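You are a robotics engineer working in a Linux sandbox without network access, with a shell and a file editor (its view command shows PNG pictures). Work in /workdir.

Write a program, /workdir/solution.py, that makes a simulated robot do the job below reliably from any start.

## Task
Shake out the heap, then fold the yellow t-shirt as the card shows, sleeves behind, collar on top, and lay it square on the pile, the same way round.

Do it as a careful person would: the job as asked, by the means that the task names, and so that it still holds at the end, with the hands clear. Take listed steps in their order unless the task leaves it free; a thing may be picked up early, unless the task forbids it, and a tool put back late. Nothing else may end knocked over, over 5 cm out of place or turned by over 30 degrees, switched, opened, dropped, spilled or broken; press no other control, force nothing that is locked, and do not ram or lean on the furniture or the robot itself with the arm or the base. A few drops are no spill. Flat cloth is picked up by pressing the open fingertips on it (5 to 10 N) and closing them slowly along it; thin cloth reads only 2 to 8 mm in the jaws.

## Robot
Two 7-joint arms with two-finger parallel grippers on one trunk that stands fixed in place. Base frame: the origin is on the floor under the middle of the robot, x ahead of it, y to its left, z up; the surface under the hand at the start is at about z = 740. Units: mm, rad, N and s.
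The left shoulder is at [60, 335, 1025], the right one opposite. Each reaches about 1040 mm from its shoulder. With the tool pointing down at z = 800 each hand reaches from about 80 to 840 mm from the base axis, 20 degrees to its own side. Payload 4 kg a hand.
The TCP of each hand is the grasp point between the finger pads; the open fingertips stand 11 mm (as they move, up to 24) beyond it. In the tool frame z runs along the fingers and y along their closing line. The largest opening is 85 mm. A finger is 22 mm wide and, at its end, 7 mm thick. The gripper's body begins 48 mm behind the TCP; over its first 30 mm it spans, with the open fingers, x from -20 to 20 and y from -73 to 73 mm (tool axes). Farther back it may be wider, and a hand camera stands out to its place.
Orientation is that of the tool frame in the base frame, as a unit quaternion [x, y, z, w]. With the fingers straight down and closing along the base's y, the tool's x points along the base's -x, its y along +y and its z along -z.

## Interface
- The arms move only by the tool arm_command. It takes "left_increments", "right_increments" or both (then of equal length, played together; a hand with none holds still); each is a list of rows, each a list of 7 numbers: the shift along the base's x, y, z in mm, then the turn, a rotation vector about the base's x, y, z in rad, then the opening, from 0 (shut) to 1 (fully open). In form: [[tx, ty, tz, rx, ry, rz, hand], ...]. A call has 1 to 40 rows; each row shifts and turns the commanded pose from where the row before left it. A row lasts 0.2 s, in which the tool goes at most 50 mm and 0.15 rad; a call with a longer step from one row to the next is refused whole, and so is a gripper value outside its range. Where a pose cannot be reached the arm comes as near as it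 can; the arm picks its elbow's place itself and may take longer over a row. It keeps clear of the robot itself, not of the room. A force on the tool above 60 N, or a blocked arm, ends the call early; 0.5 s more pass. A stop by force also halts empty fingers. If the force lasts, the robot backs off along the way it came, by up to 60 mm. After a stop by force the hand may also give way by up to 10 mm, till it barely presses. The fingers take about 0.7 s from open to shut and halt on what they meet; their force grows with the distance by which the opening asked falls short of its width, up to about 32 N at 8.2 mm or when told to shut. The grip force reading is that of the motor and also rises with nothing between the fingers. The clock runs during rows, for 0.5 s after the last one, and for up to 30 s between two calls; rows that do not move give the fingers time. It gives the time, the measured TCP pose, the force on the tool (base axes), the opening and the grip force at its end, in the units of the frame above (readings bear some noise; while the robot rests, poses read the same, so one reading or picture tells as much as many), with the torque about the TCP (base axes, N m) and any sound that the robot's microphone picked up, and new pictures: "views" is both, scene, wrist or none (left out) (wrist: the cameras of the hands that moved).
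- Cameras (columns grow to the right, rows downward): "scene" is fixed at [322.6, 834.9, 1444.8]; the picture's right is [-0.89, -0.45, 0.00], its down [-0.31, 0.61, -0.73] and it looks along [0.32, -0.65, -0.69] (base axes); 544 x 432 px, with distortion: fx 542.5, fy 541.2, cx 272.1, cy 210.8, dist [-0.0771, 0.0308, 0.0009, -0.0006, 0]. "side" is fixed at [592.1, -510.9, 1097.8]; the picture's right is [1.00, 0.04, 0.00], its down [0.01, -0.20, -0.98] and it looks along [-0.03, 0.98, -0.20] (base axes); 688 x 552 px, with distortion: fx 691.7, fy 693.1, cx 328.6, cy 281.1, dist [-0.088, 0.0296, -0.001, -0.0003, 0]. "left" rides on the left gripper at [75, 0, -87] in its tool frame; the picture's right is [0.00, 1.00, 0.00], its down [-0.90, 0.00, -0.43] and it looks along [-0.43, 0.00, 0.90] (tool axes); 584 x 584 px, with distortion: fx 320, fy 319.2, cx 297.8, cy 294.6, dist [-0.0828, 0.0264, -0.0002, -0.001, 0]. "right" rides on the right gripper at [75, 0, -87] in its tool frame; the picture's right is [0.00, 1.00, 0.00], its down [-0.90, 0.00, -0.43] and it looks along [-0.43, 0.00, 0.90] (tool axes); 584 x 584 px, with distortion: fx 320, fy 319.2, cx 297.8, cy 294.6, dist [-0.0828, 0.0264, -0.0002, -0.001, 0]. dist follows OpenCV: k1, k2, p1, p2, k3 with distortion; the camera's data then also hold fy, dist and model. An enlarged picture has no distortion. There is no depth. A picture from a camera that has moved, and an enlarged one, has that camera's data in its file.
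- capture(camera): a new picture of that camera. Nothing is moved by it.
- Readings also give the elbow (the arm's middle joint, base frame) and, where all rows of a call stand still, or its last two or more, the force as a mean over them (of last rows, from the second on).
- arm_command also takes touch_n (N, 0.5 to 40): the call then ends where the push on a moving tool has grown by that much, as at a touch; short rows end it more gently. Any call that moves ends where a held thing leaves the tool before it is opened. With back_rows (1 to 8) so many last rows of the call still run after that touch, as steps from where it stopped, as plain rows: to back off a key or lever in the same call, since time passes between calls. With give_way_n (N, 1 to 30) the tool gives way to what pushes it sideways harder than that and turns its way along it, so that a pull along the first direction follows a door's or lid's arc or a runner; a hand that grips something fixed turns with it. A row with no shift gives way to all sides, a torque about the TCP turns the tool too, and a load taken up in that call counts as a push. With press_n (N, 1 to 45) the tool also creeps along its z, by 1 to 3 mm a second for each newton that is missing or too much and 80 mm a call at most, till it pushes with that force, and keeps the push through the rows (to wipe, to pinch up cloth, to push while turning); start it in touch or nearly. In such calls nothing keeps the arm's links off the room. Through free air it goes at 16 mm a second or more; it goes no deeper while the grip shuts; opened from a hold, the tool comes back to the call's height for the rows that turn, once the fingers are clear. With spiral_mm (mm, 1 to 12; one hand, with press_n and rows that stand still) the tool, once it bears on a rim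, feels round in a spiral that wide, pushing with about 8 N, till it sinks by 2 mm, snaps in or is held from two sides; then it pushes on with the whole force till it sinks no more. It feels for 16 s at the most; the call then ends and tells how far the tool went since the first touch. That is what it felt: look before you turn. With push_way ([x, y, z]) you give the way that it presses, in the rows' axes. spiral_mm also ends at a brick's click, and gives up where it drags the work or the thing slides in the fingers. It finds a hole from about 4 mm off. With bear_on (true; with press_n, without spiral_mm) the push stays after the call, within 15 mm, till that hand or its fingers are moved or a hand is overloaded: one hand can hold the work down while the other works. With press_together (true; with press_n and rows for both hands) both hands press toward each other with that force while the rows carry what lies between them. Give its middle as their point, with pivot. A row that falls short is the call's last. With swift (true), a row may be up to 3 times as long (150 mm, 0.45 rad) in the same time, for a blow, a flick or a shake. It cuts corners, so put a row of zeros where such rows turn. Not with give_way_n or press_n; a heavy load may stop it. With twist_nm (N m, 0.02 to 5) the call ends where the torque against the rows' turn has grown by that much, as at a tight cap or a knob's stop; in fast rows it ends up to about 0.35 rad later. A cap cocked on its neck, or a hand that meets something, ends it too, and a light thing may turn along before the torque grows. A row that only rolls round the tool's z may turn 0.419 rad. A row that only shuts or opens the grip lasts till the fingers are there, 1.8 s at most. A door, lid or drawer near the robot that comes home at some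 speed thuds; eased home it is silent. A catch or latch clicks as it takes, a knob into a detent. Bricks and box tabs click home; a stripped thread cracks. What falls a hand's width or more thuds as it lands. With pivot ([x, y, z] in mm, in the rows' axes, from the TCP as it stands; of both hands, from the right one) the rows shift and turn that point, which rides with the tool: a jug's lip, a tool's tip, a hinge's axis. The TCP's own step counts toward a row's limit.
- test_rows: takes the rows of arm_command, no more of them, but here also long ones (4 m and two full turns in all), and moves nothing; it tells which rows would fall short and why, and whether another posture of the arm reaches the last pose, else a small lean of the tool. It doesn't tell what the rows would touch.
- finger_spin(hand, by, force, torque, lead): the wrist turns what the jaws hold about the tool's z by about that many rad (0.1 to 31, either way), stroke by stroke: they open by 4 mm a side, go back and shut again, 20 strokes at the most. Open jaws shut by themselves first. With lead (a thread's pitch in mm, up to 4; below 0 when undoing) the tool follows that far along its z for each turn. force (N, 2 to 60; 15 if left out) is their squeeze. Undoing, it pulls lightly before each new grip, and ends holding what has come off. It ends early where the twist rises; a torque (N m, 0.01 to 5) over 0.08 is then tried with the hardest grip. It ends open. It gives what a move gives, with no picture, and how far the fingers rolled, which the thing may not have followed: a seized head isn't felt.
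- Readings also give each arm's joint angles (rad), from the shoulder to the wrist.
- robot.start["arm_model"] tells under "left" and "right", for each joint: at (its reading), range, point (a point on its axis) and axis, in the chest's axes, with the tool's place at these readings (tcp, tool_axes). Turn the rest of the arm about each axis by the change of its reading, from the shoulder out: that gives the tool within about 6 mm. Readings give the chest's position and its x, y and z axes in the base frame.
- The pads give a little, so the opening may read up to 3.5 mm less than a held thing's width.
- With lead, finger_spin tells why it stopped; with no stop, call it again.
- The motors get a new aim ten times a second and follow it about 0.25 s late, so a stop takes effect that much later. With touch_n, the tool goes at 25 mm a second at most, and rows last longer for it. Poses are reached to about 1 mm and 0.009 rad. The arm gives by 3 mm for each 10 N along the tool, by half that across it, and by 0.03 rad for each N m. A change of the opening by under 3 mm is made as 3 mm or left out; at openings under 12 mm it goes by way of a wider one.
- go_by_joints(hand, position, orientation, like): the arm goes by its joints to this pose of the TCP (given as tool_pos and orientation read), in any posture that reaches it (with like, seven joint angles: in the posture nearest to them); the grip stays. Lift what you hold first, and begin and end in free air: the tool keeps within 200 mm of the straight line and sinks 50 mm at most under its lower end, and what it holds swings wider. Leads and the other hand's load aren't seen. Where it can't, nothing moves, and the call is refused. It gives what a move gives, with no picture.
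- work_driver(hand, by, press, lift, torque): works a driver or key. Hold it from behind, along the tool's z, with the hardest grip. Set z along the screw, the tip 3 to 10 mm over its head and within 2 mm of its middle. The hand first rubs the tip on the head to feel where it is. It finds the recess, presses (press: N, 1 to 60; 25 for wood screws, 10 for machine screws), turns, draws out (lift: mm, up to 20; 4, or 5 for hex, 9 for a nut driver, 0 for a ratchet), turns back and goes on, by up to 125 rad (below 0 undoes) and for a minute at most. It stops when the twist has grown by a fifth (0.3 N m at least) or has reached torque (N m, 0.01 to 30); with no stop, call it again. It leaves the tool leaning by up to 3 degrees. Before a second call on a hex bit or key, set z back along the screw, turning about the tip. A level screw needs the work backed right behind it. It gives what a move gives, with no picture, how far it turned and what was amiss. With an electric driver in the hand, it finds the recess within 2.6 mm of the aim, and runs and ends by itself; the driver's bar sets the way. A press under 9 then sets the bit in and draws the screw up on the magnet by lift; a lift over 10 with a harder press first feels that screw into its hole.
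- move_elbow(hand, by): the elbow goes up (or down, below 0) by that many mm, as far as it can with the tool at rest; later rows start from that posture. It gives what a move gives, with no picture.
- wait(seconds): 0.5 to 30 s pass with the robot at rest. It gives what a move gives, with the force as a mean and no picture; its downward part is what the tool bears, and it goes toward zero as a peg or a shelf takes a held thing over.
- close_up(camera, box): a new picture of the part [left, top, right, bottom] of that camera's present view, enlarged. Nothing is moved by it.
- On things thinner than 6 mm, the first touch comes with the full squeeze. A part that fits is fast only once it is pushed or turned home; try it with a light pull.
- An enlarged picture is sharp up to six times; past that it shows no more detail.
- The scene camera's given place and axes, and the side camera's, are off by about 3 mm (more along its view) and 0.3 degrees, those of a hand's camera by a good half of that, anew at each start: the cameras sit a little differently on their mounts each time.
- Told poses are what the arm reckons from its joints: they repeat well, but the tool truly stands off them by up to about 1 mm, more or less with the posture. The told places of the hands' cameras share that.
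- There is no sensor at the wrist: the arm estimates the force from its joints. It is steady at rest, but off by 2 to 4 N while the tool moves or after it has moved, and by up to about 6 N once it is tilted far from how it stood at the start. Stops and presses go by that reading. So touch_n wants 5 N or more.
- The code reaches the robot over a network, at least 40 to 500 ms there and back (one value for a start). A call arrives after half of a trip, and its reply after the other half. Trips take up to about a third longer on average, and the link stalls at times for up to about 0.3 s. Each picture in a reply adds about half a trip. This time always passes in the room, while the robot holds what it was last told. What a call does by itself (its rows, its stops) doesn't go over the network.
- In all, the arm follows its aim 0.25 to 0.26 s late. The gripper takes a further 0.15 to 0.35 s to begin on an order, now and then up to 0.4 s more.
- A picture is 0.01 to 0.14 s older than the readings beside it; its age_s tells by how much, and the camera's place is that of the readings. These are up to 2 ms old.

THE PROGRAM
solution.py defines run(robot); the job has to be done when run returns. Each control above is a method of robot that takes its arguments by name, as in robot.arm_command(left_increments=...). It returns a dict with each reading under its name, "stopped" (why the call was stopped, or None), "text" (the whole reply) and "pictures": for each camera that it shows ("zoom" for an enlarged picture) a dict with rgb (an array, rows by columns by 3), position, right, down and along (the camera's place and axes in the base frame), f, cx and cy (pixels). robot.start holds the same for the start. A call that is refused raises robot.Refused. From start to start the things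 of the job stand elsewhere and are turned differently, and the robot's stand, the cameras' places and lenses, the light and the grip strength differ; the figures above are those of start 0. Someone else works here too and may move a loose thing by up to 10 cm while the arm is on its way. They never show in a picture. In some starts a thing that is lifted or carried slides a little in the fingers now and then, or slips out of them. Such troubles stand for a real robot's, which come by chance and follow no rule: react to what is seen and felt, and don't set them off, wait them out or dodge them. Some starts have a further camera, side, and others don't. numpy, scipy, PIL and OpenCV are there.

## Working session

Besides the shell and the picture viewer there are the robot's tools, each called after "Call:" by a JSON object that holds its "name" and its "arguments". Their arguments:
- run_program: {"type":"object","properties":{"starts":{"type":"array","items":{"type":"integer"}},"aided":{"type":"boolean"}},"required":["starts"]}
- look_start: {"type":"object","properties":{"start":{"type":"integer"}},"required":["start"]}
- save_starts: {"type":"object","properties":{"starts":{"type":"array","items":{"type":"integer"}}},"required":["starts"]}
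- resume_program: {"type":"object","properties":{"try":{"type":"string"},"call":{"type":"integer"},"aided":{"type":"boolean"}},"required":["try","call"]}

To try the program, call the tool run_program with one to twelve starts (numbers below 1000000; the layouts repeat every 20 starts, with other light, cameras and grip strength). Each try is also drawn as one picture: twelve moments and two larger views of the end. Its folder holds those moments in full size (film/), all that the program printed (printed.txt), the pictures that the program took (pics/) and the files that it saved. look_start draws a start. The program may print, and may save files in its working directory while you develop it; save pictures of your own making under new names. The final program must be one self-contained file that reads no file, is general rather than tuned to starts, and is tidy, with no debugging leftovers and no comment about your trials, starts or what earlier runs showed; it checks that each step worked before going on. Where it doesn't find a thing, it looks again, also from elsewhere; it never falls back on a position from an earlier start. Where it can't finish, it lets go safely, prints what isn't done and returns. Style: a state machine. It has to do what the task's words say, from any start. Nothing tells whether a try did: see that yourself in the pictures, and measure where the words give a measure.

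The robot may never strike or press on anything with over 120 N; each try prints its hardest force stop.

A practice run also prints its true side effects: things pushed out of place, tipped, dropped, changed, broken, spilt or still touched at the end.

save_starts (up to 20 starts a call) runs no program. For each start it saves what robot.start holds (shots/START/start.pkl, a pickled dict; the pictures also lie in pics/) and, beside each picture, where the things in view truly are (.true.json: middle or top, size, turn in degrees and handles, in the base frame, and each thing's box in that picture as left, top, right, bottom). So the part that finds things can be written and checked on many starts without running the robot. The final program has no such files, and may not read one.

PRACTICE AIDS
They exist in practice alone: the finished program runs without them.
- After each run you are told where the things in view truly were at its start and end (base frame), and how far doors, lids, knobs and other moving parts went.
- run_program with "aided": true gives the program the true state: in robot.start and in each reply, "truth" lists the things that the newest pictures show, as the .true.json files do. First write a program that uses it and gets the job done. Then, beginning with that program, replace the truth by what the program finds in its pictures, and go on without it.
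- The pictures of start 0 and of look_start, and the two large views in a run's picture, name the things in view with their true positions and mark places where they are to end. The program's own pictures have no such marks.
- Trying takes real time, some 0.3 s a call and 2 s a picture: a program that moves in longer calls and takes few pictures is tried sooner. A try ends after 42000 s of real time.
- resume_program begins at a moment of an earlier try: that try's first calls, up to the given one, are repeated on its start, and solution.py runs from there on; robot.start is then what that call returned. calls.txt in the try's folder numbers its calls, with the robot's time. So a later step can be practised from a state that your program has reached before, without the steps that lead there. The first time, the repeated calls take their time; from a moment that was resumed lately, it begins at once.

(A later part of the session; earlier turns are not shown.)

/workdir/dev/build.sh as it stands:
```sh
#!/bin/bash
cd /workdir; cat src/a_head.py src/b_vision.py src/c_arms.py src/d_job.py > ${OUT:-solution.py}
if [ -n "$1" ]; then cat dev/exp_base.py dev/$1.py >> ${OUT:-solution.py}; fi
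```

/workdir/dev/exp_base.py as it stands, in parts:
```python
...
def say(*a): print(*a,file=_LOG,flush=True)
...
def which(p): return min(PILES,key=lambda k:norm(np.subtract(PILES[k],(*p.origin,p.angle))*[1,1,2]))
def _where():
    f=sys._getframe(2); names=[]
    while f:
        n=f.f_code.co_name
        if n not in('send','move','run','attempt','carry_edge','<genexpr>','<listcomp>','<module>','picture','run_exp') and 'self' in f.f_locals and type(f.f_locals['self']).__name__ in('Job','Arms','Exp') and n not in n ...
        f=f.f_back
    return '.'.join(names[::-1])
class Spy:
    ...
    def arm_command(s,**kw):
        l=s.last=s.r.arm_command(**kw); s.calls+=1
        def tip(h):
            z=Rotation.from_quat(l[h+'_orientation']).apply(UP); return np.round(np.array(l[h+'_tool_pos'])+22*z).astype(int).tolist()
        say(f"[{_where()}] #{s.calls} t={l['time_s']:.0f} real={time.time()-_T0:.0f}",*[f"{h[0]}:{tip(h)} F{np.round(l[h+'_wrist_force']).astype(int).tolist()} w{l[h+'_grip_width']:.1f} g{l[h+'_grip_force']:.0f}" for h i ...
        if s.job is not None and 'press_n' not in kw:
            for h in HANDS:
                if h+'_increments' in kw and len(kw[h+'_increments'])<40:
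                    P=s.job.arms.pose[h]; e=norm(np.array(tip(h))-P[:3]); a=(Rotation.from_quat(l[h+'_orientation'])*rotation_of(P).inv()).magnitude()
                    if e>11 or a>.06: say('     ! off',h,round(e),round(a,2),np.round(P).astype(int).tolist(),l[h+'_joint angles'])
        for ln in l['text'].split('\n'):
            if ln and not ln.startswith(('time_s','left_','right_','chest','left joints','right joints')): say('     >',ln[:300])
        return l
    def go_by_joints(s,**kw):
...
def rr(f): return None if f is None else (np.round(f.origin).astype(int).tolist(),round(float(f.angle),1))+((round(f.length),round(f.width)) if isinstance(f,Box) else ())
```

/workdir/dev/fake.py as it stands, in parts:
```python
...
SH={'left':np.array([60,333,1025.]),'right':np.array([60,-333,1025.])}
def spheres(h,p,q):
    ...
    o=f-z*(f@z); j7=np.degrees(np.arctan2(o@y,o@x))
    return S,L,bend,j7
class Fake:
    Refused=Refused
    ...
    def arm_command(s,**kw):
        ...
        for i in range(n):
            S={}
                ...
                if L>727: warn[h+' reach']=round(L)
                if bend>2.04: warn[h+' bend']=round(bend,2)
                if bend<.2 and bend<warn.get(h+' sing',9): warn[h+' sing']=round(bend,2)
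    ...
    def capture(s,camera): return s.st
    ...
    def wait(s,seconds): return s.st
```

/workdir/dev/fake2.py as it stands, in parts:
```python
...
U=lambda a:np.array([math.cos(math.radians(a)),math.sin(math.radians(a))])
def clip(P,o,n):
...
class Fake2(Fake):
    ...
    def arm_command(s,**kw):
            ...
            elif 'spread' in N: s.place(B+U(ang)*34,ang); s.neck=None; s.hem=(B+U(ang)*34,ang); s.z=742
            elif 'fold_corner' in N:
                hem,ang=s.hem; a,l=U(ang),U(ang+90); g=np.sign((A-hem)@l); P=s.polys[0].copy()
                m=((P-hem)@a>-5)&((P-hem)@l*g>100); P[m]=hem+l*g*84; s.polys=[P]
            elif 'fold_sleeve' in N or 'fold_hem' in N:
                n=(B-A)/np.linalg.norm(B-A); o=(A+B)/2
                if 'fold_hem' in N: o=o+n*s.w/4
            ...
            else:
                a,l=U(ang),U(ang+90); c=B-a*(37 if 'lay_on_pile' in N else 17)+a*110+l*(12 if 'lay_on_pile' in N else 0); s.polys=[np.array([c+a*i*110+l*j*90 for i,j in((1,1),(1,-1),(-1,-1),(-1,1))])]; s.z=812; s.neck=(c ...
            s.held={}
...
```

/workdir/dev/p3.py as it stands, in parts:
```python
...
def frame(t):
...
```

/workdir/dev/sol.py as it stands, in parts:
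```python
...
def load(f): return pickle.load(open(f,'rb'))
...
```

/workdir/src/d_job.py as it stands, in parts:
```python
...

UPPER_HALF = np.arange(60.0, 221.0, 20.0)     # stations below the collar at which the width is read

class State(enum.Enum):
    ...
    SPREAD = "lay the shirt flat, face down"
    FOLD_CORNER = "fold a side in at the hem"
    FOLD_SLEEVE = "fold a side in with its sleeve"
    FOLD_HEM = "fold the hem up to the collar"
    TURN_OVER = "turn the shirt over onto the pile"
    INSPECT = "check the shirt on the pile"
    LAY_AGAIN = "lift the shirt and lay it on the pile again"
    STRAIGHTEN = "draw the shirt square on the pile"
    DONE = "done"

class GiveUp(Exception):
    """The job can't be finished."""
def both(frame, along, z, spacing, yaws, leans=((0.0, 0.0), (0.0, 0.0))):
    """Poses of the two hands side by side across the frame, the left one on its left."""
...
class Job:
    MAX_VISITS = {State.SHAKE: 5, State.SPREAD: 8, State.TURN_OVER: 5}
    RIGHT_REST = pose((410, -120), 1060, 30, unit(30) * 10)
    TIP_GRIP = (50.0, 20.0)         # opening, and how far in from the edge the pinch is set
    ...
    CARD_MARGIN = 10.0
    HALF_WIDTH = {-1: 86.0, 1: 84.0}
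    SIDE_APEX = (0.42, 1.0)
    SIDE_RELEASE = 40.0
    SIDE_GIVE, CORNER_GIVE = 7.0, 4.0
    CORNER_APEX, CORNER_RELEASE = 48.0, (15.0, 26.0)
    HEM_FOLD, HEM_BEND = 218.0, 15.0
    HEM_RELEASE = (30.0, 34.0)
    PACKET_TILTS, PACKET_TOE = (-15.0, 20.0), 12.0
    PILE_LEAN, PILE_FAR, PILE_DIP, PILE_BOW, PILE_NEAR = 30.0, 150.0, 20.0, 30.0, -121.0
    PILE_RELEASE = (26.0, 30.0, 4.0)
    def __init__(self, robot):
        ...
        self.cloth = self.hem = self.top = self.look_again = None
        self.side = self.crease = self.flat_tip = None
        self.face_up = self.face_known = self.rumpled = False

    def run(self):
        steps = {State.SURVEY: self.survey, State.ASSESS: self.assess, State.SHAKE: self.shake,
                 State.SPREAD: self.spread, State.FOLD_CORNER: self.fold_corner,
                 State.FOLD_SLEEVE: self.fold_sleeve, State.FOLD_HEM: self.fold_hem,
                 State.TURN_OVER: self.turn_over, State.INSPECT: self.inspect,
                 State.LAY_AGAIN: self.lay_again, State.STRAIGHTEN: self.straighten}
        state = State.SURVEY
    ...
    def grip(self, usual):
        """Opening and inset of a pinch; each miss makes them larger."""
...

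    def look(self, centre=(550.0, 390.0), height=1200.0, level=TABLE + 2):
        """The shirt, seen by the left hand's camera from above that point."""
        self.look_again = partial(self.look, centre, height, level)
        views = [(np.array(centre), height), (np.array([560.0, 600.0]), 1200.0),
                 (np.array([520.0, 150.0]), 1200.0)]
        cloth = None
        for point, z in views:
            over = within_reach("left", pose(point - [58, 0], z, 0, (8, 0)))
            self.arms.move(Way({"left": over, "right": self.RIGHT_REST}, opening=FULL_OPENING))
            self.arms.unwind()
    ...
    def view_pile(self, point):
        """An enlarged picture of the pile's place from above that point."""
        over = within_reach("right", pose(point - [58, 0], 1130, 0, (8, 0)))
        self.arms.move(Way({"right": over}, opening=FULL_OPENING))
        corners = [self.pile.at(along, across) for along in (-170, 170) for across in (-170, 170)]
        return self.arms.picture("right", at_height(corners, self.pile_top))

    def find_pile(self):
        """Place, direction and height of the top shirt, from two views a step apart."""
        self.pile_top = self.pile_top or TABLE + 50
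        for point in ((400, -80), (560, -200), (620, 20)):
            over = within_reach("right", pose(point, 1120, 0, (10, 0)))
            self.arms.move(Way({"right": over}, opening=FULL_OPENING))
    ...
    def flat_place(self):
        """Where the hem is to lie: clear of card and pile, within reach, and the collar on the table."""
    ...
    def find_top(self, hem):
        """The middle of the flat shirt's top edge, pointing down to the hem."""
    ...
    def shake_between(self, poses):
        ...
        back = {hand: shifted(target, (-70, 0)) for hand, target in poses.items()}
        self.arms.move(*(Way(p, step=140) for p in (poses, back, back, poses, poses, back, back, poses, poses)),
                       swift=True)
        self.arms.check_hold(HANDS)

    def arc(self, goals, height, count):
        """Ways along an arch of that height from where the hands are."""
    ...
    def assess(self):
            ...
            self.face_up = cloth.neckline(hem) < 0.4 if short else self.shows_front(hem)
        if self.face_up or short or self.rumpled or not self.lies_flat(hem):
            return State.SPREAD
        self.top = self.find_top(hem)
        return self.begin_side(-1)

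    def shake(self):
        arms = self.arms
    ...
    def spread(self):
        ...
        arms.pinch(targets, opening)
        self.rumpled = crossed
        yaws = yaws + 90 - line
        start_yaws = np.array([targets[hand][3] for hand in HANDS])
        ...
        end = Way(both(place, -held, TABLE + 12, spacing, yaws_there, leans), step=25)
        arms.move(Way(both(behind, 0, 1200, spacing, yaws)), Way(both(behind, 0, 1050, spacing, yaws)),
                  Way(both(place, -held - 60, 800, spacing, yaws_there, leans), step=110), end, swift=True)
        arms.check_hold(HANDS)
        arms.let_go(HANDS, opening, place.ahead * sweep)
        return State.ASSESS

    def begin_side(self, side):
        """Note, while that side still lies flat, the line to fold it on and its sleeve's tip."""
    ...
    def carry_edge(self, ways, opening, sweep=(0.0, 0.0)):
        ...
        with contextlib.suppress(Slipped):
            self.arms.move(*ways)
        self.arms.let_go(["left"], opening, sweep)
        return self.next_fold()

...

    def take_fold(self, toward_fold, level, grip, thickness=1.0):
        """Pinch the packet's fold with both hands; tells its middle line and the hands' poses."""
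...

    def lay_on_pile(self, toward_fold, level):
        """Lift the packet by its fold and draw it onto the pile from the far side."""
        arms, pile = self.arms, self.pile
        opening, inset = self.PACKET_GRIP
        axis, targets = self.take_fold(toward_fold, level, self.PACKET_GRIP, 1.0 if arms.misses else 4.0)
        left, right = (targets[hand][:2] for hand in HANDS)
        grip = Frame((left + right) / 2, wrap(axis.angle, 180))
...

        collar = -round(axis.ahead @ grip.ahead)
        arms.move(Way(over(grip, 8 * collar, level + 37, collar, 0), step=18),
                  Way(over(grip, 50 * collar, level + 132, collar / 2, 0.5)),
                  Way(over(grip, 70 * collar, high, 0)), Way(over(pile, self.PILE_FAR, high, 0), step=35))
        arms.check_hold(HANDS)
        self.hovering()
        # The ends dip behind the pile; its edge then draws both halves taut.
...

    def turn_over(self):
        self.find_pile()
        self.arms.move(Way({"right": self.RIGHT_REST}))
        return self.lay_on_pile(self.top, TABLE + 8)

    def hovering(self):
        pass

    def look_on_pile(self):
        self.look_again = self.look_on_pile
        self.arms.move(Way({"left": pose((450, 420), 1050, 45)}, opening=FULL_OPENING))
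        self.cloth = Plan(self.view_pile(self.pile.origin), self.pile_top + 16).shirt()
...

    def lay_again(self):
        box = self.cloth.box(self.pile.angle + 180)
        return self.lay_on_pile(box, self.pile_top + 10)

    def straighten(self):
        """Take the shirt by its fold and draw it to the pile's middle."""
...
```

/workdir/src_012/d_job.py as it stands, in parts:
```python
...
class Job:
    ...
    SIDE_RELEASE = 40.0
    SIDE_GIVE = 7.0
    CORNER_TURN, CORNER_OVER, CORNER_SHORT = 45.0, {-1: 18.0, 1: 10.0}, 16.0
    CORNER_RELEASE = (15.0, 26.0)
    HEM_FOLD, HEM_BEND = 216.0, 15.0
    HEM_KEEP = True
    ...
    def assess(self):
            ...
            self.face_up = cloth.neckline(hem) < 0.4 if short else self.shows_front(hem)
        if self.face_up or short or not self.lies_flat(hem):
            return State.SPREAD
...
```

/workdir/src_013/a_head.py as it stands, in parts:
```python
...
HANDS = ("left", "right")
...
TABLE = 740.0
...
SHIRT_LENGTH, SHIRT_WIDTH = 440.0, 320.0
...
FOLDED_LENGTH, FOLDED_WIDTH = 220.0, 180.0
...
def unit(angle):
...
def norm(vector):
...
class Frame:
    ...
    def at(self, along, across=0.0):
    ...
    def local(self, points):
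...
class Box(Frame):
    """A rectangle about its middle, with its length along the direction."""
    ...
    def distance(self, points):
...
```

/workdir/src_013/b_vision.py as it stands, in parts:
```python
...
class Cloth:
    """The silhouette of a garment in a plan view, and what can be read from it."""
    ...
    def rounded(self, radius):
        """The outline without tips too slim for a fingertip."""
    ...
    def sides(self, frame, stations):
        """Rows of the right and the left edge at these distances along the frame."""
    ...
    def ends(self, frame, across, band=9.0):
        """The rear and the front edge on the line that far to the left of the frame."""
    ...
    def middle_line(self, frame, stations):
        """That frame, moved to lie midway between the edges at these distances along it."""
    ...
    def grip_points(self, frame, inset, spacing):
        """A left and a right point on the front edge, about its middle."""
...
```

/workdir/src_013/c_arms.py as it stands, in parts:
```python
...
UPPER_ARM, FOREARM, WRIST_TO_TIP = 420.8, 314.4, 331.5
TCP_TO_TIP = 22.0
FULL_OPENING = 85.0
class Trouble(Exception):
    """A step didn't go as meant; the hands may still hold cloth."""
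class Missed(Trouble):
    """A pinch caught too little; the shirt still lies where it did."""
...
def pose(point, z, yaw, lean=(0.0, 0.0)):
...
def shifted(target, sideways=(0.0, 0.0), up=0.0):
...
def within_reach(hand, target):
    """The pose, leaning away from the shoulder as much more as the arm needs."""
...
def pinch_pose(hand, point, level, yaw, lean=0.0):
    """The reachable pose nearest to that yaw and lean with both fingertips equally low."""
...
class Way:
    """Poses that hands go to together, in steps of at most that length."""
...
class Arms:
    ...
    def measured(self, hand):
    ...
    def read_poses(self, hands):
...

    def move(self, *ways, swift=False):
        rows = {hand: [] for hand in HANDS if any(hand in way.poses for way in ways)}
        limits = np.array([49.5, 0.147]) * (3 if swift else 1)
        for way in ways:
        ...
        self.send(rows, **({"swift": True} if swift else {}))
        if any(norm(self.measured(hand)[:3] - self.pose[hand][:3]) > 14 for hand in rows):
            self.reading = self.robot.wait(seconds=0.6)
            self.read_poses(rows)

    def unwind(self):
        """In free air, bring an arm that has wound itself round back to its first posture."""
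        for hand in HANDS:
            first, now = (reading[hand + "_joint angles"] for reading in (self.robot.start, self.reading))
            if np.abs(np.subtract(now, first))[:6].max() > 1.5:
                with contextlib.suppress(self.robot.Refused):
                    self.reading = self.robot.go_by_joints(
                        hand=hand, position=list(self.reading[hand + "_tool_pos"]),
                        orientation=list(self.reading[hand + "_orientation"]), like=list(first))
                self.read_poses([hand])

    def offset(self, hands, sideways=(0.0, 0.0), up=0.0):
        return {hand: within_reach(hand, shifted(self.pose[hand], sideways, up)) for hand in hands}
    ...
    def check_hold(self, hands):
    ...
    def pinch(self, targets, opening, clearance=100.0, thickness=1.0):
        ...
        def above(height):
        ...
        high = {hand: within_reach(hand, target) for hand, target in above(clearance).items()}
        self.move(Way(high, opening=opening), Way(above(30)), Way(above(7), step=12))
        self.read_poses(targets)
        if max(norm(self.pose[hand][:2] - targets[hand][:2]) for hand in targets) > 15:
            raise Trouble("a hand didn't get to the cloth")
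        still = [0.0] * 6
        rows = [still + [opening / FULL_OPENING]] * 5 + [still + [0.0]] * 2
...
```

```bash
cd /workdir && python3 - <<'E'
import re
p='src/c_arms.py'; s=open(p).read()
s=s.replace('''        if any(norm(self.measured(hand)[:3] - self.pose[hand][:3]) > 14 for hand in rows):
            self.reading = self.robot.wait(seconds=0.6)
            self.read_poses(rows)
''','''        if self.shortfall(rows) > 14:
            self.reading = self.robot.wait(seconds=0.6)
            short = self.shortfall(rows)
            self.read_poses(rows)
            return short < 20
        return True

    def shortfall(self, hands):
        return max(norm(self.measured(hand)[:3] - self.pose[hand][:3]) for hand in hands)

    def carry(self, *ways, swift=False):
        """Move with cloth in both hands."""
        if not self.move(*ways, swift=swift):
            raise Trouble("a hand couldn't follow its way")
        self.check_hold(HANDS)
''')
s=s.replace('''    def move(self, *ways, swift=False):
        rows''','''    def move(self, *ways, swift=False):
        """Go these ways one after another; tells whether the hands got there."""
        rows''')
a=s.index('    def unwind(self):'); b=s.index('    def offset(self')
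s=s[:a]+'''    def unwind(self):
        """In free air, bring back an arm whose shoulder or wrist has bent through to its other side."""
        for hand in HANDS:
            joints = self.reading[hand + "_joint angles"]
            if min(joints[1], joints[5]) < 0:
                with contextlib.suppress(self.robot.Refused):
                    self.reading = self.robot.go_by_joints(
                        hand=hand, position=list(self.reading[hand + "_tool_pos"]),
                        orientation=list(self.reading[hand + "_orientation"]), like=USUAL_POSTURES[hand])
                self.read_poses([hand])

'''+s[b:]
s=s.replace('''TCP_TO_TIP = 22.0''','''USUAL_POSTURES = {"left": [0.0, 0.5, 0.0, 1.3, 0.0, 1.4, 0.0], "right": [0.6, 0.5, 0.0, 1.3, 0.0, 1.4, 0.0]}
TCP_TO_TIP = 22.0''')
s=s.replace('''        self.move(Way(high, opening=opening), Way(above(30)), Way(above(7), step=12))
        self.read_poses(targets)
        if max(norm(self.pose[hand][:2] - targets[hand][:2]) for hand in targets) > 15:
            raise Trouble("a hand didn't get to the cloth")
''','''        if not self.move(Way(high, opening=opening), Way(above(30)), Way(above(7), step=12)):
            self.misses += 1
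            raise Missed("a hand didn't get to the cloth")
''')
open(p,'w').write(s)

p='src/d_job.py'; s=open(p).read()
s=s.replace('''    FOLD_CORNER = "fold a side in at the hem"
    FOLD_SLEEVE = "fold a side in with its sleeve"
''','''    FOLD_SLEEVE = "fold a side in with its sleeve"
    FOLD_CORNER = "fold a side in at the hem"
''')
s=s.replace('''    LAY_AGAIN = "lift the shirt and lay it on the pile again"\n''','')
s=s.replace('''RIGHT_REST = pose((410, -120), 1060, 30, unit(30) * 10)''','''RIGHT_REST = pose((470, -150), 1020, 30, unit(30) * 5)''')
s=s.replace('''    HALF_WIDTH = {-1: 86.0, 1: 84.0}
''','''    HALF_WIDTH = {-1: 92.0, 1: 86.0}
    SIDE_SLANT = 0.05
''')
s=s.replace('''    SIDE_GIVE, CORNER_GIVE = 7.0, 4.0
    CORNER_APEX, CORNER_RELEASE = 48.0, (15.0, 26.0)
''','''    SIDE_GIVE = 7.0
    CORNER_TURN, CORNER_OVER, CORNER_SHORT = 45.0, {-1: 12.0, 1: 12.0}, 16.0
    CORNER_APEX, CORNER_RELEASE = 48.0, (15.0, 26.0)
''')
s=s.replace("HEM_RELEASE = (30.0, 34.0)","HEM_RELEASE = (50.0, 14.0)")
s=s.replace("PILE_NEAR = 30.0, 150.0","PILE_NEAR = 20.0, 150.0")
s=s.replace('''        self.side = self.crease = self.flat_tip = None
        self.face_up = self.face_known = self.rumpled = False
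''','''        self.side = None
        self.corners_done = set()
        self.face_up = self.face_known = False
''')
s=s.replace('''                 State.SPREAD: self.spread, State.FOLD_CORNER: self.fold_corner,
                 State.FOLD_SLEEVE: self.fold_sleeve, State.FOLD_HEM: self.fold_hem,
                 State.TURN_OVER: self.turn_over, State.INSPECT: self.inspect,
                 State.LAY_AGAIN: self.lay_again, State.STRAIGHTEN: self.straighten}''','''                 State.SPREAD: self.spread, State.FOLD_SLEEVE: self.fold_sleeve,
                 State.FOLD_CORNER: self.fold_corner, State.FOLD_HEM: self.fold_hem,
                 State.TURN_OVER: self.turn_over, State.INSPECT: self.inspect,
                 State.STRAIGHTEN: self.straighten}''')
s=s.replace('''    def look(self, centre=(550.0, 390.0), height=1200.0, level=TABLE + 2):
        """The shirt, seen by the left hand's camera from above that point."""
        self.look_again = partial(self.look, centre, height, level)
        views = [(np.array(centre), height), (np.array([560.0, 600.0]), 1200.0),
                 (np.array([520.0, 150.0]), 1200.0)]
        cloth = None
        for point, z in views:
            over = within_reach("left", pose(point - [58, 0], z, 0, (8, 0)))
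''','''    def look(self, y=390.0, level=TABLE + 2):
        """The shirt, seen by the left hand's camera from above the table at that y, or from elsewhere."""
        self.look_again = partial(self.look, y, level)
        for point in ((492, y), (502, 600), (462, 150)):
            over = within_reach("left", pose(point, 1200, 0, (8, 0)))
''')
s=s.replace('''        self.arms.move(Way({"right": over}, opening=FULL_OPENING))
        corners = [self.pile''','''        self.arms.move(Way({"right": over}, opening=FULL_OPENING))
        self.arms.unwind()
        corners = [self.pile''')
s=s.replace('''((400, -80), (560, -200), (620, 20)):
            over = within_reach("right", pose(point, 1120, 0, (10, 0)))''','''((440, -60), (560, -200), (620, 20)):
            over = within_reach("right", pose(point, 1110, 0, (10, 0)))''')
s=s.replace('''        self.arms.move(*(Way(p, step=140) for p in (poses, back, back, poses, poses, back, back, poses, poses)),
                       swift=True)
        self.arms.check_hold(HANDS)
''','''        self.arms.carry(*(Way(p, step=140) for p in (poses, back, back, poses, poses, back, back, poses, poses)),
                        swift=True)
''')
s=s.replace('''short or self.rumpled or not''','''short or not''').replace("        self.rumpled = crossed\n","")
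s=s.replace('''        self.top = self.find_top(hem)
        return self.begin_side(-1)
''','''        self.top = self.find_top(hem)
        self.side, self.corners_done = -1, set()
        return State.FOLD_SLEEVE
''')
s=s.replace('''        arms.move(Way(both(behind, 0, 1200, spacing, yaws)), Way(both(behind, 0, 1050, spacing, yaws)),
                  Way(both(place, -held - 60, 800, spacing, yaws_there, leans), step=110), end, swift=True)
        arms.check_hold(HANDS)
''','''        arms.carry(Way(both(behind, 0, 1200, spacing, yaws)), Way(both(behind, 0, 1050, spacing, yaws)),
                   Way(both(place, -held - 60, 800, spacing, yaws_there, leans), step=110), end, swift=True)
''')
a=s.index('    def begin_side(self, side):'); b=s.index('    def take_fold(')
s=s[:a]+'''    def reach(self, side, stations):
        """How far out that side of the shirt lies, at these distances below its top."""
        return side * self.cloth.sides(self.top, stations)[:, max(side, 0)]

    def strip_width(self):
        return float(np.median(self.reach(-1, UPPER_HALF) + self.reach(1, UPPER_HALF)))

    def hem_corner(self, side):
        """The outermost point of that side near the hem, and how far out it lies."""
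        outline = self.cloth.rounded(6)
        outline = outline[self.top.local(outline)[0] > 280]
        if not len(outline):
            raise Trouble("the shirt no longer lies at full length")
        corner = outline[np.argmax(outline @ (self.top.left * side + 0.2 * self.top.ahead))]
        return corner, side * self.top.local(corner)[1]

    def next_fold(self):
        """Look, and tell what is still to be folded in."""
        self.look()
        for self.side in SIDES:
            if self.reach(self.side, UPPER_HALF[:5]).max() > FOLDED_WIDTH / 2 + 40:
                return State.FOLD_SLEEVE
        self.top.origin = self.cloth.middle_line(self.top, UPPER_HALF).at(140) - 140 * self.top.ahead
        width = self.strip_width()
        if abs(width - FOLDED_WIDTH) > 50:
            raise Trouble("the sides didn't fold in to the card's width")
        for self.side in SIDES:
            if self.hem_corner(self.side)[1] - width / 2 > (40 if self.side in self.corners_done else 5):
                return State.FOLD_CORNER
        self.top = self.cloth.middle_line(self.top, UPPER_HALF)
        return State.FOLD_HEM

    def carry_edge(self, ways, opening, sweep=(0.0, 0.0)):
        """Carry what the left hand holds and let go; the next look tells if it slipped out early."""
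        with contextlib.suppress(Slipped):
            self.arms.move(*ways)
        self.arms.let_go(["left"], opening, sweep)
        return self.next_fold()

    def fold_sleeve(self):
        """Carry the sleeve across; the side follows it most of the way to the hem."""
        top, side = self.top, self.side
        out = top.left * side
        opening, inset = self.grip(self.SLEEVE_GRIP)
        board = Box(self.pile.origin, self.pile.angle, 250, 250)
        outline = self.cloth.rounded(10)
        outline = outline[(top.local(outline)[0] < 200) & (outline[:, 0] > self.edge + 25)]
        point = outline[np.argmax(outline @ out)] - out * inset
        while board.distance(point + out * opening / 2) < 18:
            point -= out * 3
        self.arms.pinch({"left": pinch_pose("left", point, TABLE, top.angle)}, opening)
        radius = side * top.local(point)[1] - self.HALF_WIDTH[side] - self.SIDE_GIVE
        across = -2 * radius * (out + top.ahead * self.SIDE_SLANT)
        share, rise = self.SIDE_APEX
        path = ((0.3 * share, 0.65 * rise * radius), (share, rise * radius), (1, self.SIDE_RELEASE))
        return self.carry_edge([Way({"left": pose(point + across * part, TABLE + z, top.angle)}, step=28)
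                                for part, z in path], opening)

    def fold_corner(self):
        top, side = self.top, self.side
        out = top.left * side
        opening, inset = self.grip(self.CORNER_GRIP)
        corner, reach = self.hem_corner(side)
        self.arms.pinch({"left": pinch_pose("left", corner - out * inset, TABLE, top.angle, 28)}, opening)
        self.corners_done.add(side)
        length = self.cloth.ends(top, 0, 40)[1]
        across = (self.strip_width() - min(reach + 20, SHIRT_WIDTH / 2) + inset + opening / 2 + 2
                  - self.CORNER_OVER[side])
        height, sweep = self.CORNER_RELEASE
        goal = pose(top.at(length - self.CORNER_SHORT, side * across), TABLE + height,
                    top.angle + side * self.CORNER_TURN, top.ahead * 22 + out * 35)
        return self.carry_edge(self.arc({"left": goal}, self.CORNER_APEX, 8), opening, -out * sweep)

    def fold_hem(self):
        arms, top = self.arms, self.top
        opening, inset = self.grip(self.STRIP_GRIP)
        points = self.cloth.grip_points(top, inset, self.STRIP_SPACING)
        targets = {hand: pinch_pose(hand, point, TABLE + 3, top.angle + 90, tilt)
                   for hand, point, tilt in zip(HANDS, points, self.PACKET_TILTS)}
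        arms.pinch(targets, opening)
        height, sweep = self.HEM_RELEASE
        held_at = top.local(np.mean(points, 0))[0] - opening / 2
        goals = {}
        for hand, side, tilt in zip(HANDS, (1, -1), self.PACKET_TILTS):
            place = top.at(2 * self.HEM_FOLD - held_at + self.HEM_BEND, side * (self.STRIP_SPACING / 2 - 1))
            yaw = 2 * (top.angle + 90) - targets[hand][3]
            goals[hand] = within_reach(hand, pose(place, TABLE + height, yaw, unit(yaw) * tilt))
        try:
            arms.carry(*self.arc(goals, 145 - height / 2, 12))
        except Slipped as slipped:
            print(f"The hem slipped and is laid back: {slipped}.")
            back = {hand: shifted(target, top.ahead * -opening / 2, 15) for hand, target in targets.items()}
            arms.move(*self.arc(back, 0.3 * norm(back["left"][:2] - arms.pose["left"][:2]), 12))
            arms.let_go(HANDS, opening, top.ahead * 15)
            return self.next_fold()
        arms.let_go(HANDS, opening, top.ahead * -sweep)
        cloth = self.look(top.at(FOLDED_LENGTH)[1], TABLE + 14)
        if abs(cloth.box(top.angle).length - FOLDED_LENGTH) > 60:
            raise Trouble("the hem didn't come to lie at the collar")
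        return State.TURN_OVER

'''+s[b:]
s=s.replace('''    def lay_on_pile(self, toward_fold, level):
        """Lift the packet by its fold and draw it onto the pile from the far side."""
        arms, pile = self.arms, self.pile
        opening, inset = self.PACKET_GRIP
        axis, targets = self.take_fold(toward_fold, level, self.PACKET_GRIP, 1.0 if arms.misses else 4.0)
''','''    def turn_over(self):
        """Lift the packet by its fold and draw it onto the pile from the far side."""
        self.find_pile()
        arms, pile, level = self.arms, self.pile, TABLE + 8
        opening, inset = self.PACKET_GRIP
        axis, targets = self.take_fold(self.top, level, self.PACKET_GRIP, 1.0 if arms.misses else 4.0)
''')
s=s.replace('''        collar = -round(axis.ahead @ grip.ahead)
        arms.move(Way(over(grip, 8 * collar, level + 37, collar, 0), step=18),
                  Way(over(grip, 50 * collar, level + 132, collar / 2, 0.5)),
                  Way(over(grip, 70 * collar, high, 0)), Way(over(pile, self.PILE_FAR, high, 0), step=35))
        arms.check_hold(HANDS)
''','''        arms.carry(Way(over(grip, -8, level + 37, -1, 0), step=18), Way(over(grip, -50, level + 132, -0.5, 0.5)),
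                   Way(over(grip, -70, high, 0)), Way(over(pile, self.PILE_FAR, high, 0), step=35))
''')
s=s.replace('''        arms.move(*ways)
        arms.check_hold(HANDS)
        arms.let_go(HANDS, opening, pile''','''        arms.carry(*ways)
        arms.let_go(HANDS, opening, pile''')
s=s.replace('''    def turn_over(self):
        self.find_pile()
        self.arms.move(Way({"right": self.RIGHT_REST}))
        return self.lay_on_pile(self.top, TABLE + 8)

''','')
s=s.replace('''    def lay_again(self):
        box = self.cloth.box(self.pile.angle + 180)
        return self.lay_on_pile(box, self.pile_top + 10)

''','')
s=s.replace('pose((450, 420), 1050, 45)','pose((600, 400), 1000, 45)')
s=s.replace('''UPPER_HALF = np''','''SIDES = (-1, 1)                               # the robot's right, then its left
UPPER_HALF = np''')
open(p,'w').write(s)

p='dev/fake.py'; s=open(p).read()
s=s.replace("    return S,L,bend,j7\n","    hd=d[:2]/np.linalg.norm(d[:2]); spheres.j2=float(np.arcsin((E-SH[h])[:2]@hd/420.8))\n    return S,L,bend,j7\n")
s=s.replace("                if bend>2.04","                if L<285: warn[h+' close']=min(round(L),warn.get(h+' close',999))\n                if spheres.j2<.14 and s.n>0: warn[h+' j2']=min(round(spheres.j2,2),warn.get(h+' j2',9))\n                if bend>2.04")
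open(p,'w').write(s)
p='dev/fake2.py'; s=open(p).read()
s=s.replace("'lay_on_pile'","'turn_over'")
a=s.index("            elif 'fold_corner' in N:"); b=s.index("            elif 'fold_sleeve' in N or")
s=s[:a]+'''            elif 'fold_corner' in N:
                hem,ang=s.hem; a,l=U(ang),U(ang+90); g=np.sign((A-hem)@l); s.polys=[P for P in s.polys if abs((P.mean(0)-hem)@l-g*113)>20]
            elif 'fold_sleeve' in N:
                hem,ang=s.hem; a,l=U(ang),U(ang+90); g=np.sign((A-hem)@l); s.polys[0]=clip(s.polys[0],hem+l*g*88,-l*g); s.polys.append(np.array([hem+l*g*85-a*150,hem+l*g*85,hem+l*g*160-a*40]))
'''+s[b:].replace("elif 'fold_sleeve' in N or 'fold_hem' in N","elif 'fold_hem' in N")
open(p,'w').write(s)
E
cat > dev/exp10.py <<'E'


VAR={ # layout: overrides
 0:dict(SIDE_SLANT=.10),
 2:dict(PILE_LEAN=30),
 7:dict(SIDE_SLANT=.10,PILE_LEAN=30),
 8:dict(PILE_BOW=0),
 12:dict(PILE_DIP=35),
 1:dict(),
 5:dict(SIDE_SLANT=.10),
 9:dict(PILE_BOW=0,PILE_LEAN=30),
 11:dict(SIDE_SLANT=.10,PILE_DIP=35),
 18:dict(),
 19:dict(PILE_BOW=0),
 4:dict(),
}
class Exp(Job):
    MAX_VISITS={State.SHAKE:2,State.SPREAD:3,State.FOLD_SLEEVE:5,State.FOLD_CORNER:5,State.TURN_OVER:3}
    def __init__(self,robot):
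        Job.__init__(self,robot); A=self.arms; p0,l0=A.pinch,A.let_go
        def pinch(t,o,**kw):
            say('     targets',{h:np.round(v).astype(int).tolist() for h,v in t.items()}); return p0(t,o,**kw)
        def let_go(*a,**kw):
            if self.visits[State.TURN_OVER]: self.snap('side','left')
            return l0(*a,**kw)
        A.pinch,A.let_go=pinch,let_go
    def snap(self,*cams):
        for c in cams:
            try: self.robot.capture(camera=c)
            except self.robot.Refused: pass
    def edges(self): return self.cloth.sides(self.top,np.arange(20.,421,40)).round().astype(int).T.tolist()
    def survey(self):
        s=Job.survey(self); k=which(self.pile); v=VAR.get(k,{}); say('     layout',k,v)
        for a,b in v.items(): setattr(self,a,b)
        say('     pile',rr(self.pile),round(self.pile_top,1),'edge',self.edge,'place',rr(self.flat_place())); return s
    def assess(self):
        if self.visits[State.FOLD_HEM]: self.look(); raise GiveUp('exp end')
        s=Job.assess(self); say('     assess',s.name,'hem',rr(self.hem),'face_up',self.face_up,'top',rr(self.top))
        return s
    def fold_sleeve(self):
        say('     sleeve',self.side,self.edges()); return Job.fold_sleeve(self)
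    def fold_corner(self):
        say('     corner',self.side,'top',rr(self.top),self.edges()); return Job.fold_corner(self)
    def fold_hem(self):
        say('     strip top',rr(self.top),self.edges())
        s=Job.fold_hem(self); say('     packet',rr(self.cloth.box(self.top.angle))); return s
    def hovering(self):
        say('     pile',rr(self.pile),round(self.pile_top,1)); self.snap('left','side')
    def inspect(self):
        s=Job.inspect(self); self.view_pile(self.pile.origin+[0,-90])
        return State.DONE if self.visits[State.STRAIGHTEN] else s
_nk=Cloth.neckline
def _neckline(self,frame):
    v=_nk(self,frame); say('     neckline',round(v,2),round(frame.angle)); return v
Cloth.neckline=_neckline
def run(robot):
    j=Exp(Spy(robot)); j.robot.job=j
    try: j.run()
    except Exception: say(traceback.format_exc()); print('CRASH',traceback.format_exc()[-60:])
E
python3 - <<'E'
p='/workdir/dev/exp_base.py'; s=open(p).read()
s=s.replace("""g{l[h+'_grip_force']:.0f}" for h""","""g{l[h+'_grip_force']:.0f} J{np.round(l[h+'_joint angles'],1).tolist()}".replace(', ',',') for h""")
s=s.replace("'carry_edge',","'carry_edge','carry','next_fold',")
open(p,'w').write(s)
E
dev/build.sh exp10; time python3 dev/fake2.py 0 1 2 7 2>&1 | cut -c1-220
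```

```text
== 0
On the pile: 178 x 218, at -4, 12, turn -0; neck 0.26.
On the pile: 179 x 217, at 2, 0, turn -0; neck 0.14.
   time 163 calls 67 pile (array([511., -29.]), -2.0)
   [shake] #23  > WARN {'right j2': 0.14}
   [spread.pinch] #29  > WARN {'gap': (-52, 'upper', 'fore', 11, 16)}
   [spread.pinch] #30  > WARN {'gap': (-11, 'upper', 'fore', 6, 7)}
   [spread] #31  > WARN {'gap': (-31, 'upper', 'fore', 1, 17)}
   [spread] #33  > WARN {'left j2': -0.04}
   [assess.shows_front] #39  > WARN {'left j2': -0.18}
   [fold_sleeve.pinch] #41  > WARN {'left j2': -0.17}
   [fold_sleeve.look] #45  > WARN {'left j2': 0.13}
   [fold_sleeve.look] #53  > WARN {'left j2': 0.11}
   [fold_corner.pinch] #57  > WARN {'left sing': np.float64(0.13)}
   [fold_corner.pinch] #58  > WARN {'left sing': np.float64(0.13)}
   [fold_corner] #59  > WARN {'left sing': np.float64(0.16)}
   [fold_hem.look] #77  > WARN {'left j2': 0.13}
   [turn_over] #93  > WARN {'left sing': np.float64(0.07), 'right sing': np.float64(0.13), 'right j7': 179}
   [turn_over.let_go] #95  > WARN {'left sing': np.float64(0.04), 'right sing': np.float64(0.09), 'right j7': -176, 'right j2': 0.1}
   [inspect.look_on_pile] #96  > WARN {'right j2': 0.1}
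   [inspect.look_on_pile.view_pile] #97  > WARN {'right j2': 0.09}
== 1
On the pile: 179 x 218, at -4, 12, turn 0; neck 1.00.
On the pile: 180 x 219, at 1, 0, turn -0; neck 1.00.
   time 170 calls 67 pile (array([505.,  -7.]), 11.0)
   [shake] #23  > WARN {'right j2': 0.11}
   [spread.pinch] #29  > WARN {'left j2': 0.1}
   [assess.shows_front] #39  > WARN {'left j2': 0.02}
   [fold_sleeve.pinch] #41  > WARN {'left j2': 0.04}
   [fold_corner.pinch] #57  > WARN {'left sing': np.float64(0.15)}
   [fold_corner.pinch] #58  > WARN {'left sing': np.float64(0.15)}
   [turn_over] #93  > WARN {'left sing': np.float64(0.15), 'left j7': 175, 'right j7': -179}
   [turn_over.let_go] #95  > WARN {'left sing': np.float64(0.15), 'right j7': 176, 'left j7': 176}
   [inspect.look_on_pile.view_pile] #97  > WARN {'right j2': 0.12}
== 2
   go_by_joints left
   go_by_joints left
   go_by_joints left
   go_by_joints left
   go_by_joints left
   go_by_joints left
   go_by_joints left
   go_by_joints left
   go_by_joints left
   go_by_joints left
   go_by_joints left
   go_by_joints left
   go_by_joints left
On the pile: 179 x 218, at -4, 12, turn 0; neck 1.00.
   go_by_joints left
   go_by_joints left
On the pile: 179 x 218, at 2, 0, turn 0; neck 1.00.
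   go_by_joints left
   time 160 calls 66 pile (array([613.,  -4.]), 10.0)
   [shake] #26  > WARN {'right j2': 0.14}
   [spread.pinch] #33  > WARN {'gap': (-53, 'upper', 'fore', 11, 16)}
   [spread.pinch] #34  > WARN {'gap': (-12, 'upper', 'fore', 0, 7)}
   [spread] #35  > WARN {'gap': (-31, 'upper', 'fore', 1, 17)}
   [spread] #37  > WARN {'left j2': 0.0}
   [fold_sleeve.pinch] #44  > WARN {'left j2': 0.14}
   [fold_corner.pinch] #62  > WARN {'left sing': np.float64(0.18)}
   [fold_corner.pinch] #63  > WARN {'left sing': np.float64(0.18)}
   [turn_over] #103  > WARN {'left sing': np.float64(0.14)}
   [turn_over.let_go] #105  > WARN {'right j7': -175, 'left j7': -180}
== 7
On the pile: 180 x 219, at -4, 13, turn 0; neck 1.00.
On the pile: 180 x 218, at 1, 0, turn -0; neck 1.00.
   time 162 calls 66 pile (array([606.,  -1.]), 24.0)
   [shake] #23  > WARN {'right j2': 0.12}
   [spread.pinch] #29  > WARN {'gap': (-49, 'upper', 'fore', 11, 16)}
   [spread.pinch] #30  > WARN {'gap': (-11, 'upper', 'fore', 0, 7)}
   [spread] #31  > WARN {'gap': (-30, 'upper', 'fore', 1, 17)}
   [fold_sleeve.pinch] #39  > WARN {'left j2': 0.11}
   [fold_corner.pinch] #55  > WARN {'left sing': np.float64(0.13)}
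   [fold_corner.pinch] #56  > WARN {'left sing': np.float64(0.13)}
   [turn_over] #91  > WARN {'left j7': 176, 'right j7': 180}
   [turn_over.let_go] #93  > WARN {'right j7': 178}
   [inspect.look_on_pile] #94  > WARN {'left j7': -178}
real	0m13.357s
user	0m13.425s
sys	0m0.848s
```

```bash
cd /workdir && grep -n "PILE_LEAN\|PILE_RELEASE" src_0*/d_job.py dev/exp[5-8].py | cut -c1-200; python3 - <<'E'
import pickle
for k in range(20):
    s=pickle.load(open(f'shots/{k}/start.pkl','rb')); print(k,s['left_joint angles'],s['right_joint angles'],s['left_tool_pos'])
E
```

```text
src_009/d_job.py:53:    PILE_LEAN = 30.0
src_009/d_job.py:54:    PILE_RELEASE = (20.0, 18.0, 12.0)
src_009/d_job.py:476:            leans = [frame.left * side * -17 + frame.ahead * self.PILE_LEAN * max(flipped, 0) for side in (1, -1)]
src_009/d_job.py:484:        height, sweep, rise = self.PILE_RELEASE
src_011/d_job.py:54:    PILE_LEAN = 30.0
src_011/d_job.py:55:    PILE_RELEASE = (20.0, 18.0, 12.0)
src_011/d_job.py:498:            leans = [frame.left * side * -17 + frame.ahead * self.PILE_LEAN * max(flipped, 0) for side in (1, -1)]
src_011/d_job.py:506:        height, sweep, rise = self.PILE_RELEASE
src_012/d_job.py:61:    PILE_LEAN = 30.0
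src_012/d_job.py:62:    PILE_RELEASE = (26.0, 30.0, 4.0)
src_012/d_job.py:504:            leans = [frame.left * tilt + frame.ahead * self.PILE_LEAN * max(flipped, 0) for tilt in tilts + toe]
src_012/d_job.py:516:        height, sweep, rise = self.PILE_RELEASE
src_013/d_job.py:57:    PILE_LEAN, PILE_FAR, PILE_DIP, PILE_BOW, PILE_NEAR = 30.0, 150.0, 20.0, 30.0, -121.0
src_013/d_job.py:58:    PILE_RELEASE = (26.0, 30.0, 4.0)
src_013/d_job.py:530:        height, sweep, rise = self.PILE_RELEASE
src_013/d_job.py:535:            ways.append(Way(over(pile, along, self.pile_top + z, part, 1 - part, self.PILE_LEAN * part), step=20))
dev/exp5.py:4: 8:dict(SIDE_SKEW=32,TIP_GRIP=(38,14),SIDE_LEAN=0,SIDE_RELEASE=(10,34),HEM_RELEASE=(16,36),PILE_LEAN=10),
dev/exp5.py:7: 7:dict(SIDE_SKEW=8,SLEEVE_TOWARD=40,TIP_GRIP=(38,14),PILE_DIP=0,PILE_LEAN=45),
dev/exp5.py:12: 1:dict(SIDE_SKEW=16,SPREAD_RELEASE=(20,26),PILE_LEAN=45),
dev/exp6.py:3: 12:dict(CORNER_TURN=0,STRIP_GRIP=(28,8),PACKET_GRIP=(60,14),PILE_LEAN=15),
dev/exp6.py:6: 8:dict(CORNER_OVER=0,HEM_LEAN=20,PACKET_ASKEW=40,PACKET_GRIP=(46,20),PILE_RELEASE=(26,30,4)),
dev/exp6.py:7: 3:dict(CORNER_SHORT=26,CORNER_RELEASE=(20,26),STRIP_GRIP=(44,12),PACKET_GRIP=(46,6),PILE_RELEASE=(14,0,20),SHAKE_SPACING=450),
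dev/exp6.py:8: 0:dict(CORNER_TURN=25,CORNER_RELEASE=(8,30),STRIP_GRIP=(28,4),PACKET_GRIP=(70,20),PILE_LEAN=0,PILE_DIP=0,PILE_RELEASE=(30,40,0)),
dev/exp6.py:9: 7:dict(HEM_RELEASE=(16,36),PILE_LEAN=42,PACKET_GRIP=(36,12)),
dev/exp6.py:10: 4:dict(CORNER_OVER=20,HEM_ASKEW=25,PACKET_ASKEW=25,PILE_RELEASE=(34,30,0),SHAKE_SPACING=450),
dev/exp6.py:11: 9:dict(PACKET_GRIP=(56,16),PILE_RELEASE=(26,30,4)),
dev/exp6.py:13: 6:dict(KEEP_ASKEW=-.4,HEM_GRIP=(44,8),SPREAD_RELEASE=(14,30),SHAKE_SPACING=450,PACKET_GRIP=(36,8),PILE_LEAN=42),
dev/exp8.py:8: 12:dict(PACKET_GRIP=(64,18),PACKET_SPACING=120,PILE_RELEASE=(26,36,4),**DIAG,RESPREAD=True),
dev/exp8.py:13: 18:dict(PACKET_GRIP=(50,22),PILE_LEAN=42,PILE_RELEASE=(22,30,4)),
0 [0.017, 0.319, 0.63, 1.436, -0.187, 1.445, -2.529] [0.859, 0.41, 0.014, 1.306, -0.005, 1.426, 2.295] [454.9, 508.2, 1073.4]
1 [-0.29, 0.01, 0.133, 1.649, -0.002, 1.482, -2.717] [0.867, 0.401, 0.03, 1.168, -0.012, 1.573, 2.3] [352.3, 458.9, 1108.3]
2 [-0.691, -0.082, -0.175, 1.922, -0.016, 1.302, -2.618] [0.848, 0.4, -0.002, 1.152, 0.0, 1.588, 2.292] [295.1, 455.9, 1050.5]
3 [-0.243, 0.033, 0.291, 1.861, -0.007, 1.251, -2.608] [0.829, 0.639, 0.065, 1.0, -0.038, 1.506, 2.368] [332.7, 485.9, 1036.8]
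4 [-1.084, -0.101, -0.543, 1.751, -0.052, 1.475, -2.592] [0.908, 0.508, 0.01, 1.393, -0.005, 1.244, 2.246] [303.8, 450.5, 1103.8]
5 [0.497, 0.347, 1.215, 1.52, -0.326, 1.497, -2.419] [0.899, 0.452, 0.021, 1.265, -0.009, 1.426, 2.264] [436.0, 469.3, 1084.5]
6 [0.099, 0.417, 0.754, 1.422, -0.284, 1.414, -2.485] [0.806, 0.349, 0.003, 1.306, -0.002, 1.487, 2.339] [484.3, 503.8, 1047.2]
7 [-0.274, 0.443, 0.501, 1.382, -0.211, 1.37, -2.365] [0.909, 0.463, 0.042, 1.333, -0.021, 1.346, 2.274] [458.9, 596.0, 1029.9]
8 [-0.281, 0.419, 0.531, 1.25, -0.208, 1.525, -2.36] [0.852, 0.428, 0.003, 1.403, -0.002, 1.311, 2.293] [453.7, 600.7, 1082.9]
9 [-0.145, 0.126, 0.508, 1.829, -0.066, 1.201, -2.47] [0.876, 0.436, 0.0, 1.222, 0.002, 1.482, 2.265] [348.3, 521.6, 1018.8]
10 [-0.171, 0.243, 0.51, 1.66, -0.124, 1.271, -2.435] [0.836, 0.648, 0.068, 1.004, -0.04, 1.492, 2.363] [394.9, 543.3, 1029.5]
11 [-0.145, 0.513, 0.567, 1.377, -0.274, 1.33, -2.423] [0.819, 0.632, 0.059, 1.019, -0.035, 1.492, 2.372] [500.0, 562.4, 1004.1]
12 [-0.133, 0.122, 0.386, 1.522, -0.045, 1.506, -2.621] [0.843, 0.391, 0.007, 1.279, -0.003, 1.471, 2.306] [388.0, 492.6, 1112.3]
13 [0.318, 0.202, 0.862, 1.478, -0.154, 1.529, -2.601] [0.88, 0.389, 0.07, 1.318, -0.028, 1.435, 2.33] [420.6, 465.4, 1112.8]
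14 [-0.209, 0.492, 0.602, 1.299, -0.274, 1.433, -2.349] [0.789, 0.644, -0.028, 0.906, 0.017, 1.592, 2.33] [479.6, 595.1, 1039.4]
15 [0.237, 0.347, 0.935, 1.539, -0.281, 1.398, -2.423] [0.848, 0.656, 0.079, 0.969, -0.047, 1.518, 2.358] [442.7, 501.8, 1053.5]
16 [-0.138, 0.543, 0.675, 1.175, -0.33, 1.529, -2.388] [0.831, 0.4, -0.014, 1.318, 0.005, 1.426, 2.297] [511.4, 577.3, 1058.6]
17 [-0.112, 0.15, 0.529, 1.614, -0.077, 1.398, -2.489] [0.888, 0.403, 0.066, 1.312, -0.026, 1.424, 2.318] [375.8, 525.5, 1076.9]
18 [-0.197, 0.487, 0.539, 1.395, -0.25, 1.332, -2.396] [0.88, 0.417, 0.03, 1.255, -0.012, 1.47, 2.292] [482.7, 576.3, 1008.8]
19 [-0.367, 0.157, 0.337, 1.543, -0.052, 1.452, -2.435] [0.915, 0.428, 0.08, 1.288, -0.037, 1.424, 2.304] [363.0, 556.4, 1092.3]
```

```bash
cd /workdir && sed -i 's/PILE_NEAR = 20.0, 150.0/PILE_NEAR = 10.0, 150.0/' src/d_job.py && python3 - <<'E'
p='dev/exp10.py'; s=open(p).read()
a=s.index('VAR={'); b=s.index('class Exp')
s=s[:a]+'''VAR={ # layout: overrides
 0:dict(SIDE_SLANT=.10),
 2:dict(PILE_LEAN=30),
 7:dict(SIDE_SLANT=.10,PILE_LEAN=30),
 8:dict(PILE_BOW=0,PILE_LEAN=20),
 12:dict(PILE_DIP=35),
 1:dict(),
 5:dict(SIDE_SLANT=.10,PILE_RELEASE=(26,40,4)),
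 9:dict(PILE_BOW=0,PILE_LEAN=30),
 11:dict(SIDE_SLANT=.10,PILE_DIP=35,PILE_LEAN=20),
 18:dict(PILE_RELEASE=(34,34,0)),
 19:dict(PILE_BOW=0),
 4:dict(PILE_LEAN=0,PILE_RELEASE=(26,40,4)),
}
'''+s[b:]
open(p,'w').write(s)
E
dev/build.sh exp10; python3 dev/fake2.py 0 1 4 5 7 8 9 11 12 18 19 2>&1 | grep -v "go_by\|j2'\|gap': (-.*spread\|spread.*gap\|fold_corner.*sing" | cut -c1-200; rm -rf src_014; cp -r src src_014
```

```text
== 0
On the pile: 179 x 218, at -4, 12, turn -0; neck 0.26.
On the pile: 179 x 217, at 2, 0, turn -0; neck 0.22.
   time 163 calls 67 pile (array([511., -29.]), -2.0)
== 1
On the pile: 179 x 218, at -4, 12, turn 0; neck 1.00.
On the pile: 180 x 218, at 1, 0, turn -0; neck 1.00.
   time 170 calls 67 pile (array([505.,  -7.]), 11.0)
== 4
On the pile: 179 x 218, at -4, 12, turn 0; neck 1.00.
On the pile: 179 x 218, at 2, 0, turn -0; neck 1.00.
   time 163 calls 67 pile (array([536.,  -6.]), -7.0)
== 5
On the pile: 178 x 218, at -4, 12, turn -0; neck 0.80.
On the pile: 179 x 218, at 1, 0, turn 0; neck 0.81.
   time 162 calls 66 pile (array([559.,  -3.]), 3.0)
== 7
On the pile: 180 x 219, at -4, 12, turn 0; neck 1.00.
On the pile: 180 x 218, at 1, 0, turn -0; neck 1.00.
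   time 162 calls 66 pile (array([606.,  -1.]), 24.0)
   [turn_over] #91  > WARN {'left j7': 176, 'right j7': 180}
   [turn_over.let_go] #93  > WARN {'right j7': 178}
   [inspect.look_on_pile] #94  > WARN {'left j7': -178}
== 8
On the pile: 179 x 217, at -4, 12, turn 0; neck 1.00.
On the pile: 179 x 217, at 2, 0, turn 0; neck 1.00.
   time 157 calls 66 pile (array([575.,  -2.]), -9.0)
   [turn_over] #91  > WARN {'right sing': np.float64(0.05)}
   [turn_over.let_go] #93  > WARN {'right sing': np.float64(0.01)}
== 9
On the pile: 178 x 218, at -4, 12, turn 0; neck 0.40.
On the pile: 179 x 217, at 2, -0, turn 0; neck 0.36.
   time 167 calls 67 pile (array([626., -36.]), 3.0)
   [turn_over] #93  > WARN {'left sing': np.float64(0.08), 'left j7': 179, 'right j7': 175}
   [turn_over.let_go] #95  > WARN {'left sing': np.float64(0.12), 'right sing': np.float64(0.16), 'left j7': 176}
== 11
On the pile: 179 x 218, at -3, 12, turn -0; neck 1.00.
On the pile: 179 x 218, at 2, 0, turn 0; neck 1.00.
   time 168 calls 67 pile (array([600., -15.]), 16.0)
   [turn_over] #93  > WARN {'left j7': 173}
   [turn_over.let_go] #95  > WARN {'left j7': 174}
== 12
On the pile: 179 x 218, at -4, 12, turn -0; neck 0.94.
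On the pile: 179 x 218, at 2, -0, turn -0; neck 0.94.
   time 159 calls 66 pile (array([507.,  -3.]), 5.0)
== 18
On the pile: 179 x 218, at -4, 12, turn 0; neck 1.00.
On the pile: 180 x 218, at 1, 0, turn -0; neck 1.00.
   time 167 calls 67 pile (array([607., -14.]), 7.0)
== 19
On the pile: 178 x 217, at -4, 12, turn -0; neck 1.00.
On the pile: 179 x 217, at 2, 0, turn 0; neck 1.00.
   time 164 calls 67 pile (array([552.,  -5.]), -7.0)
```

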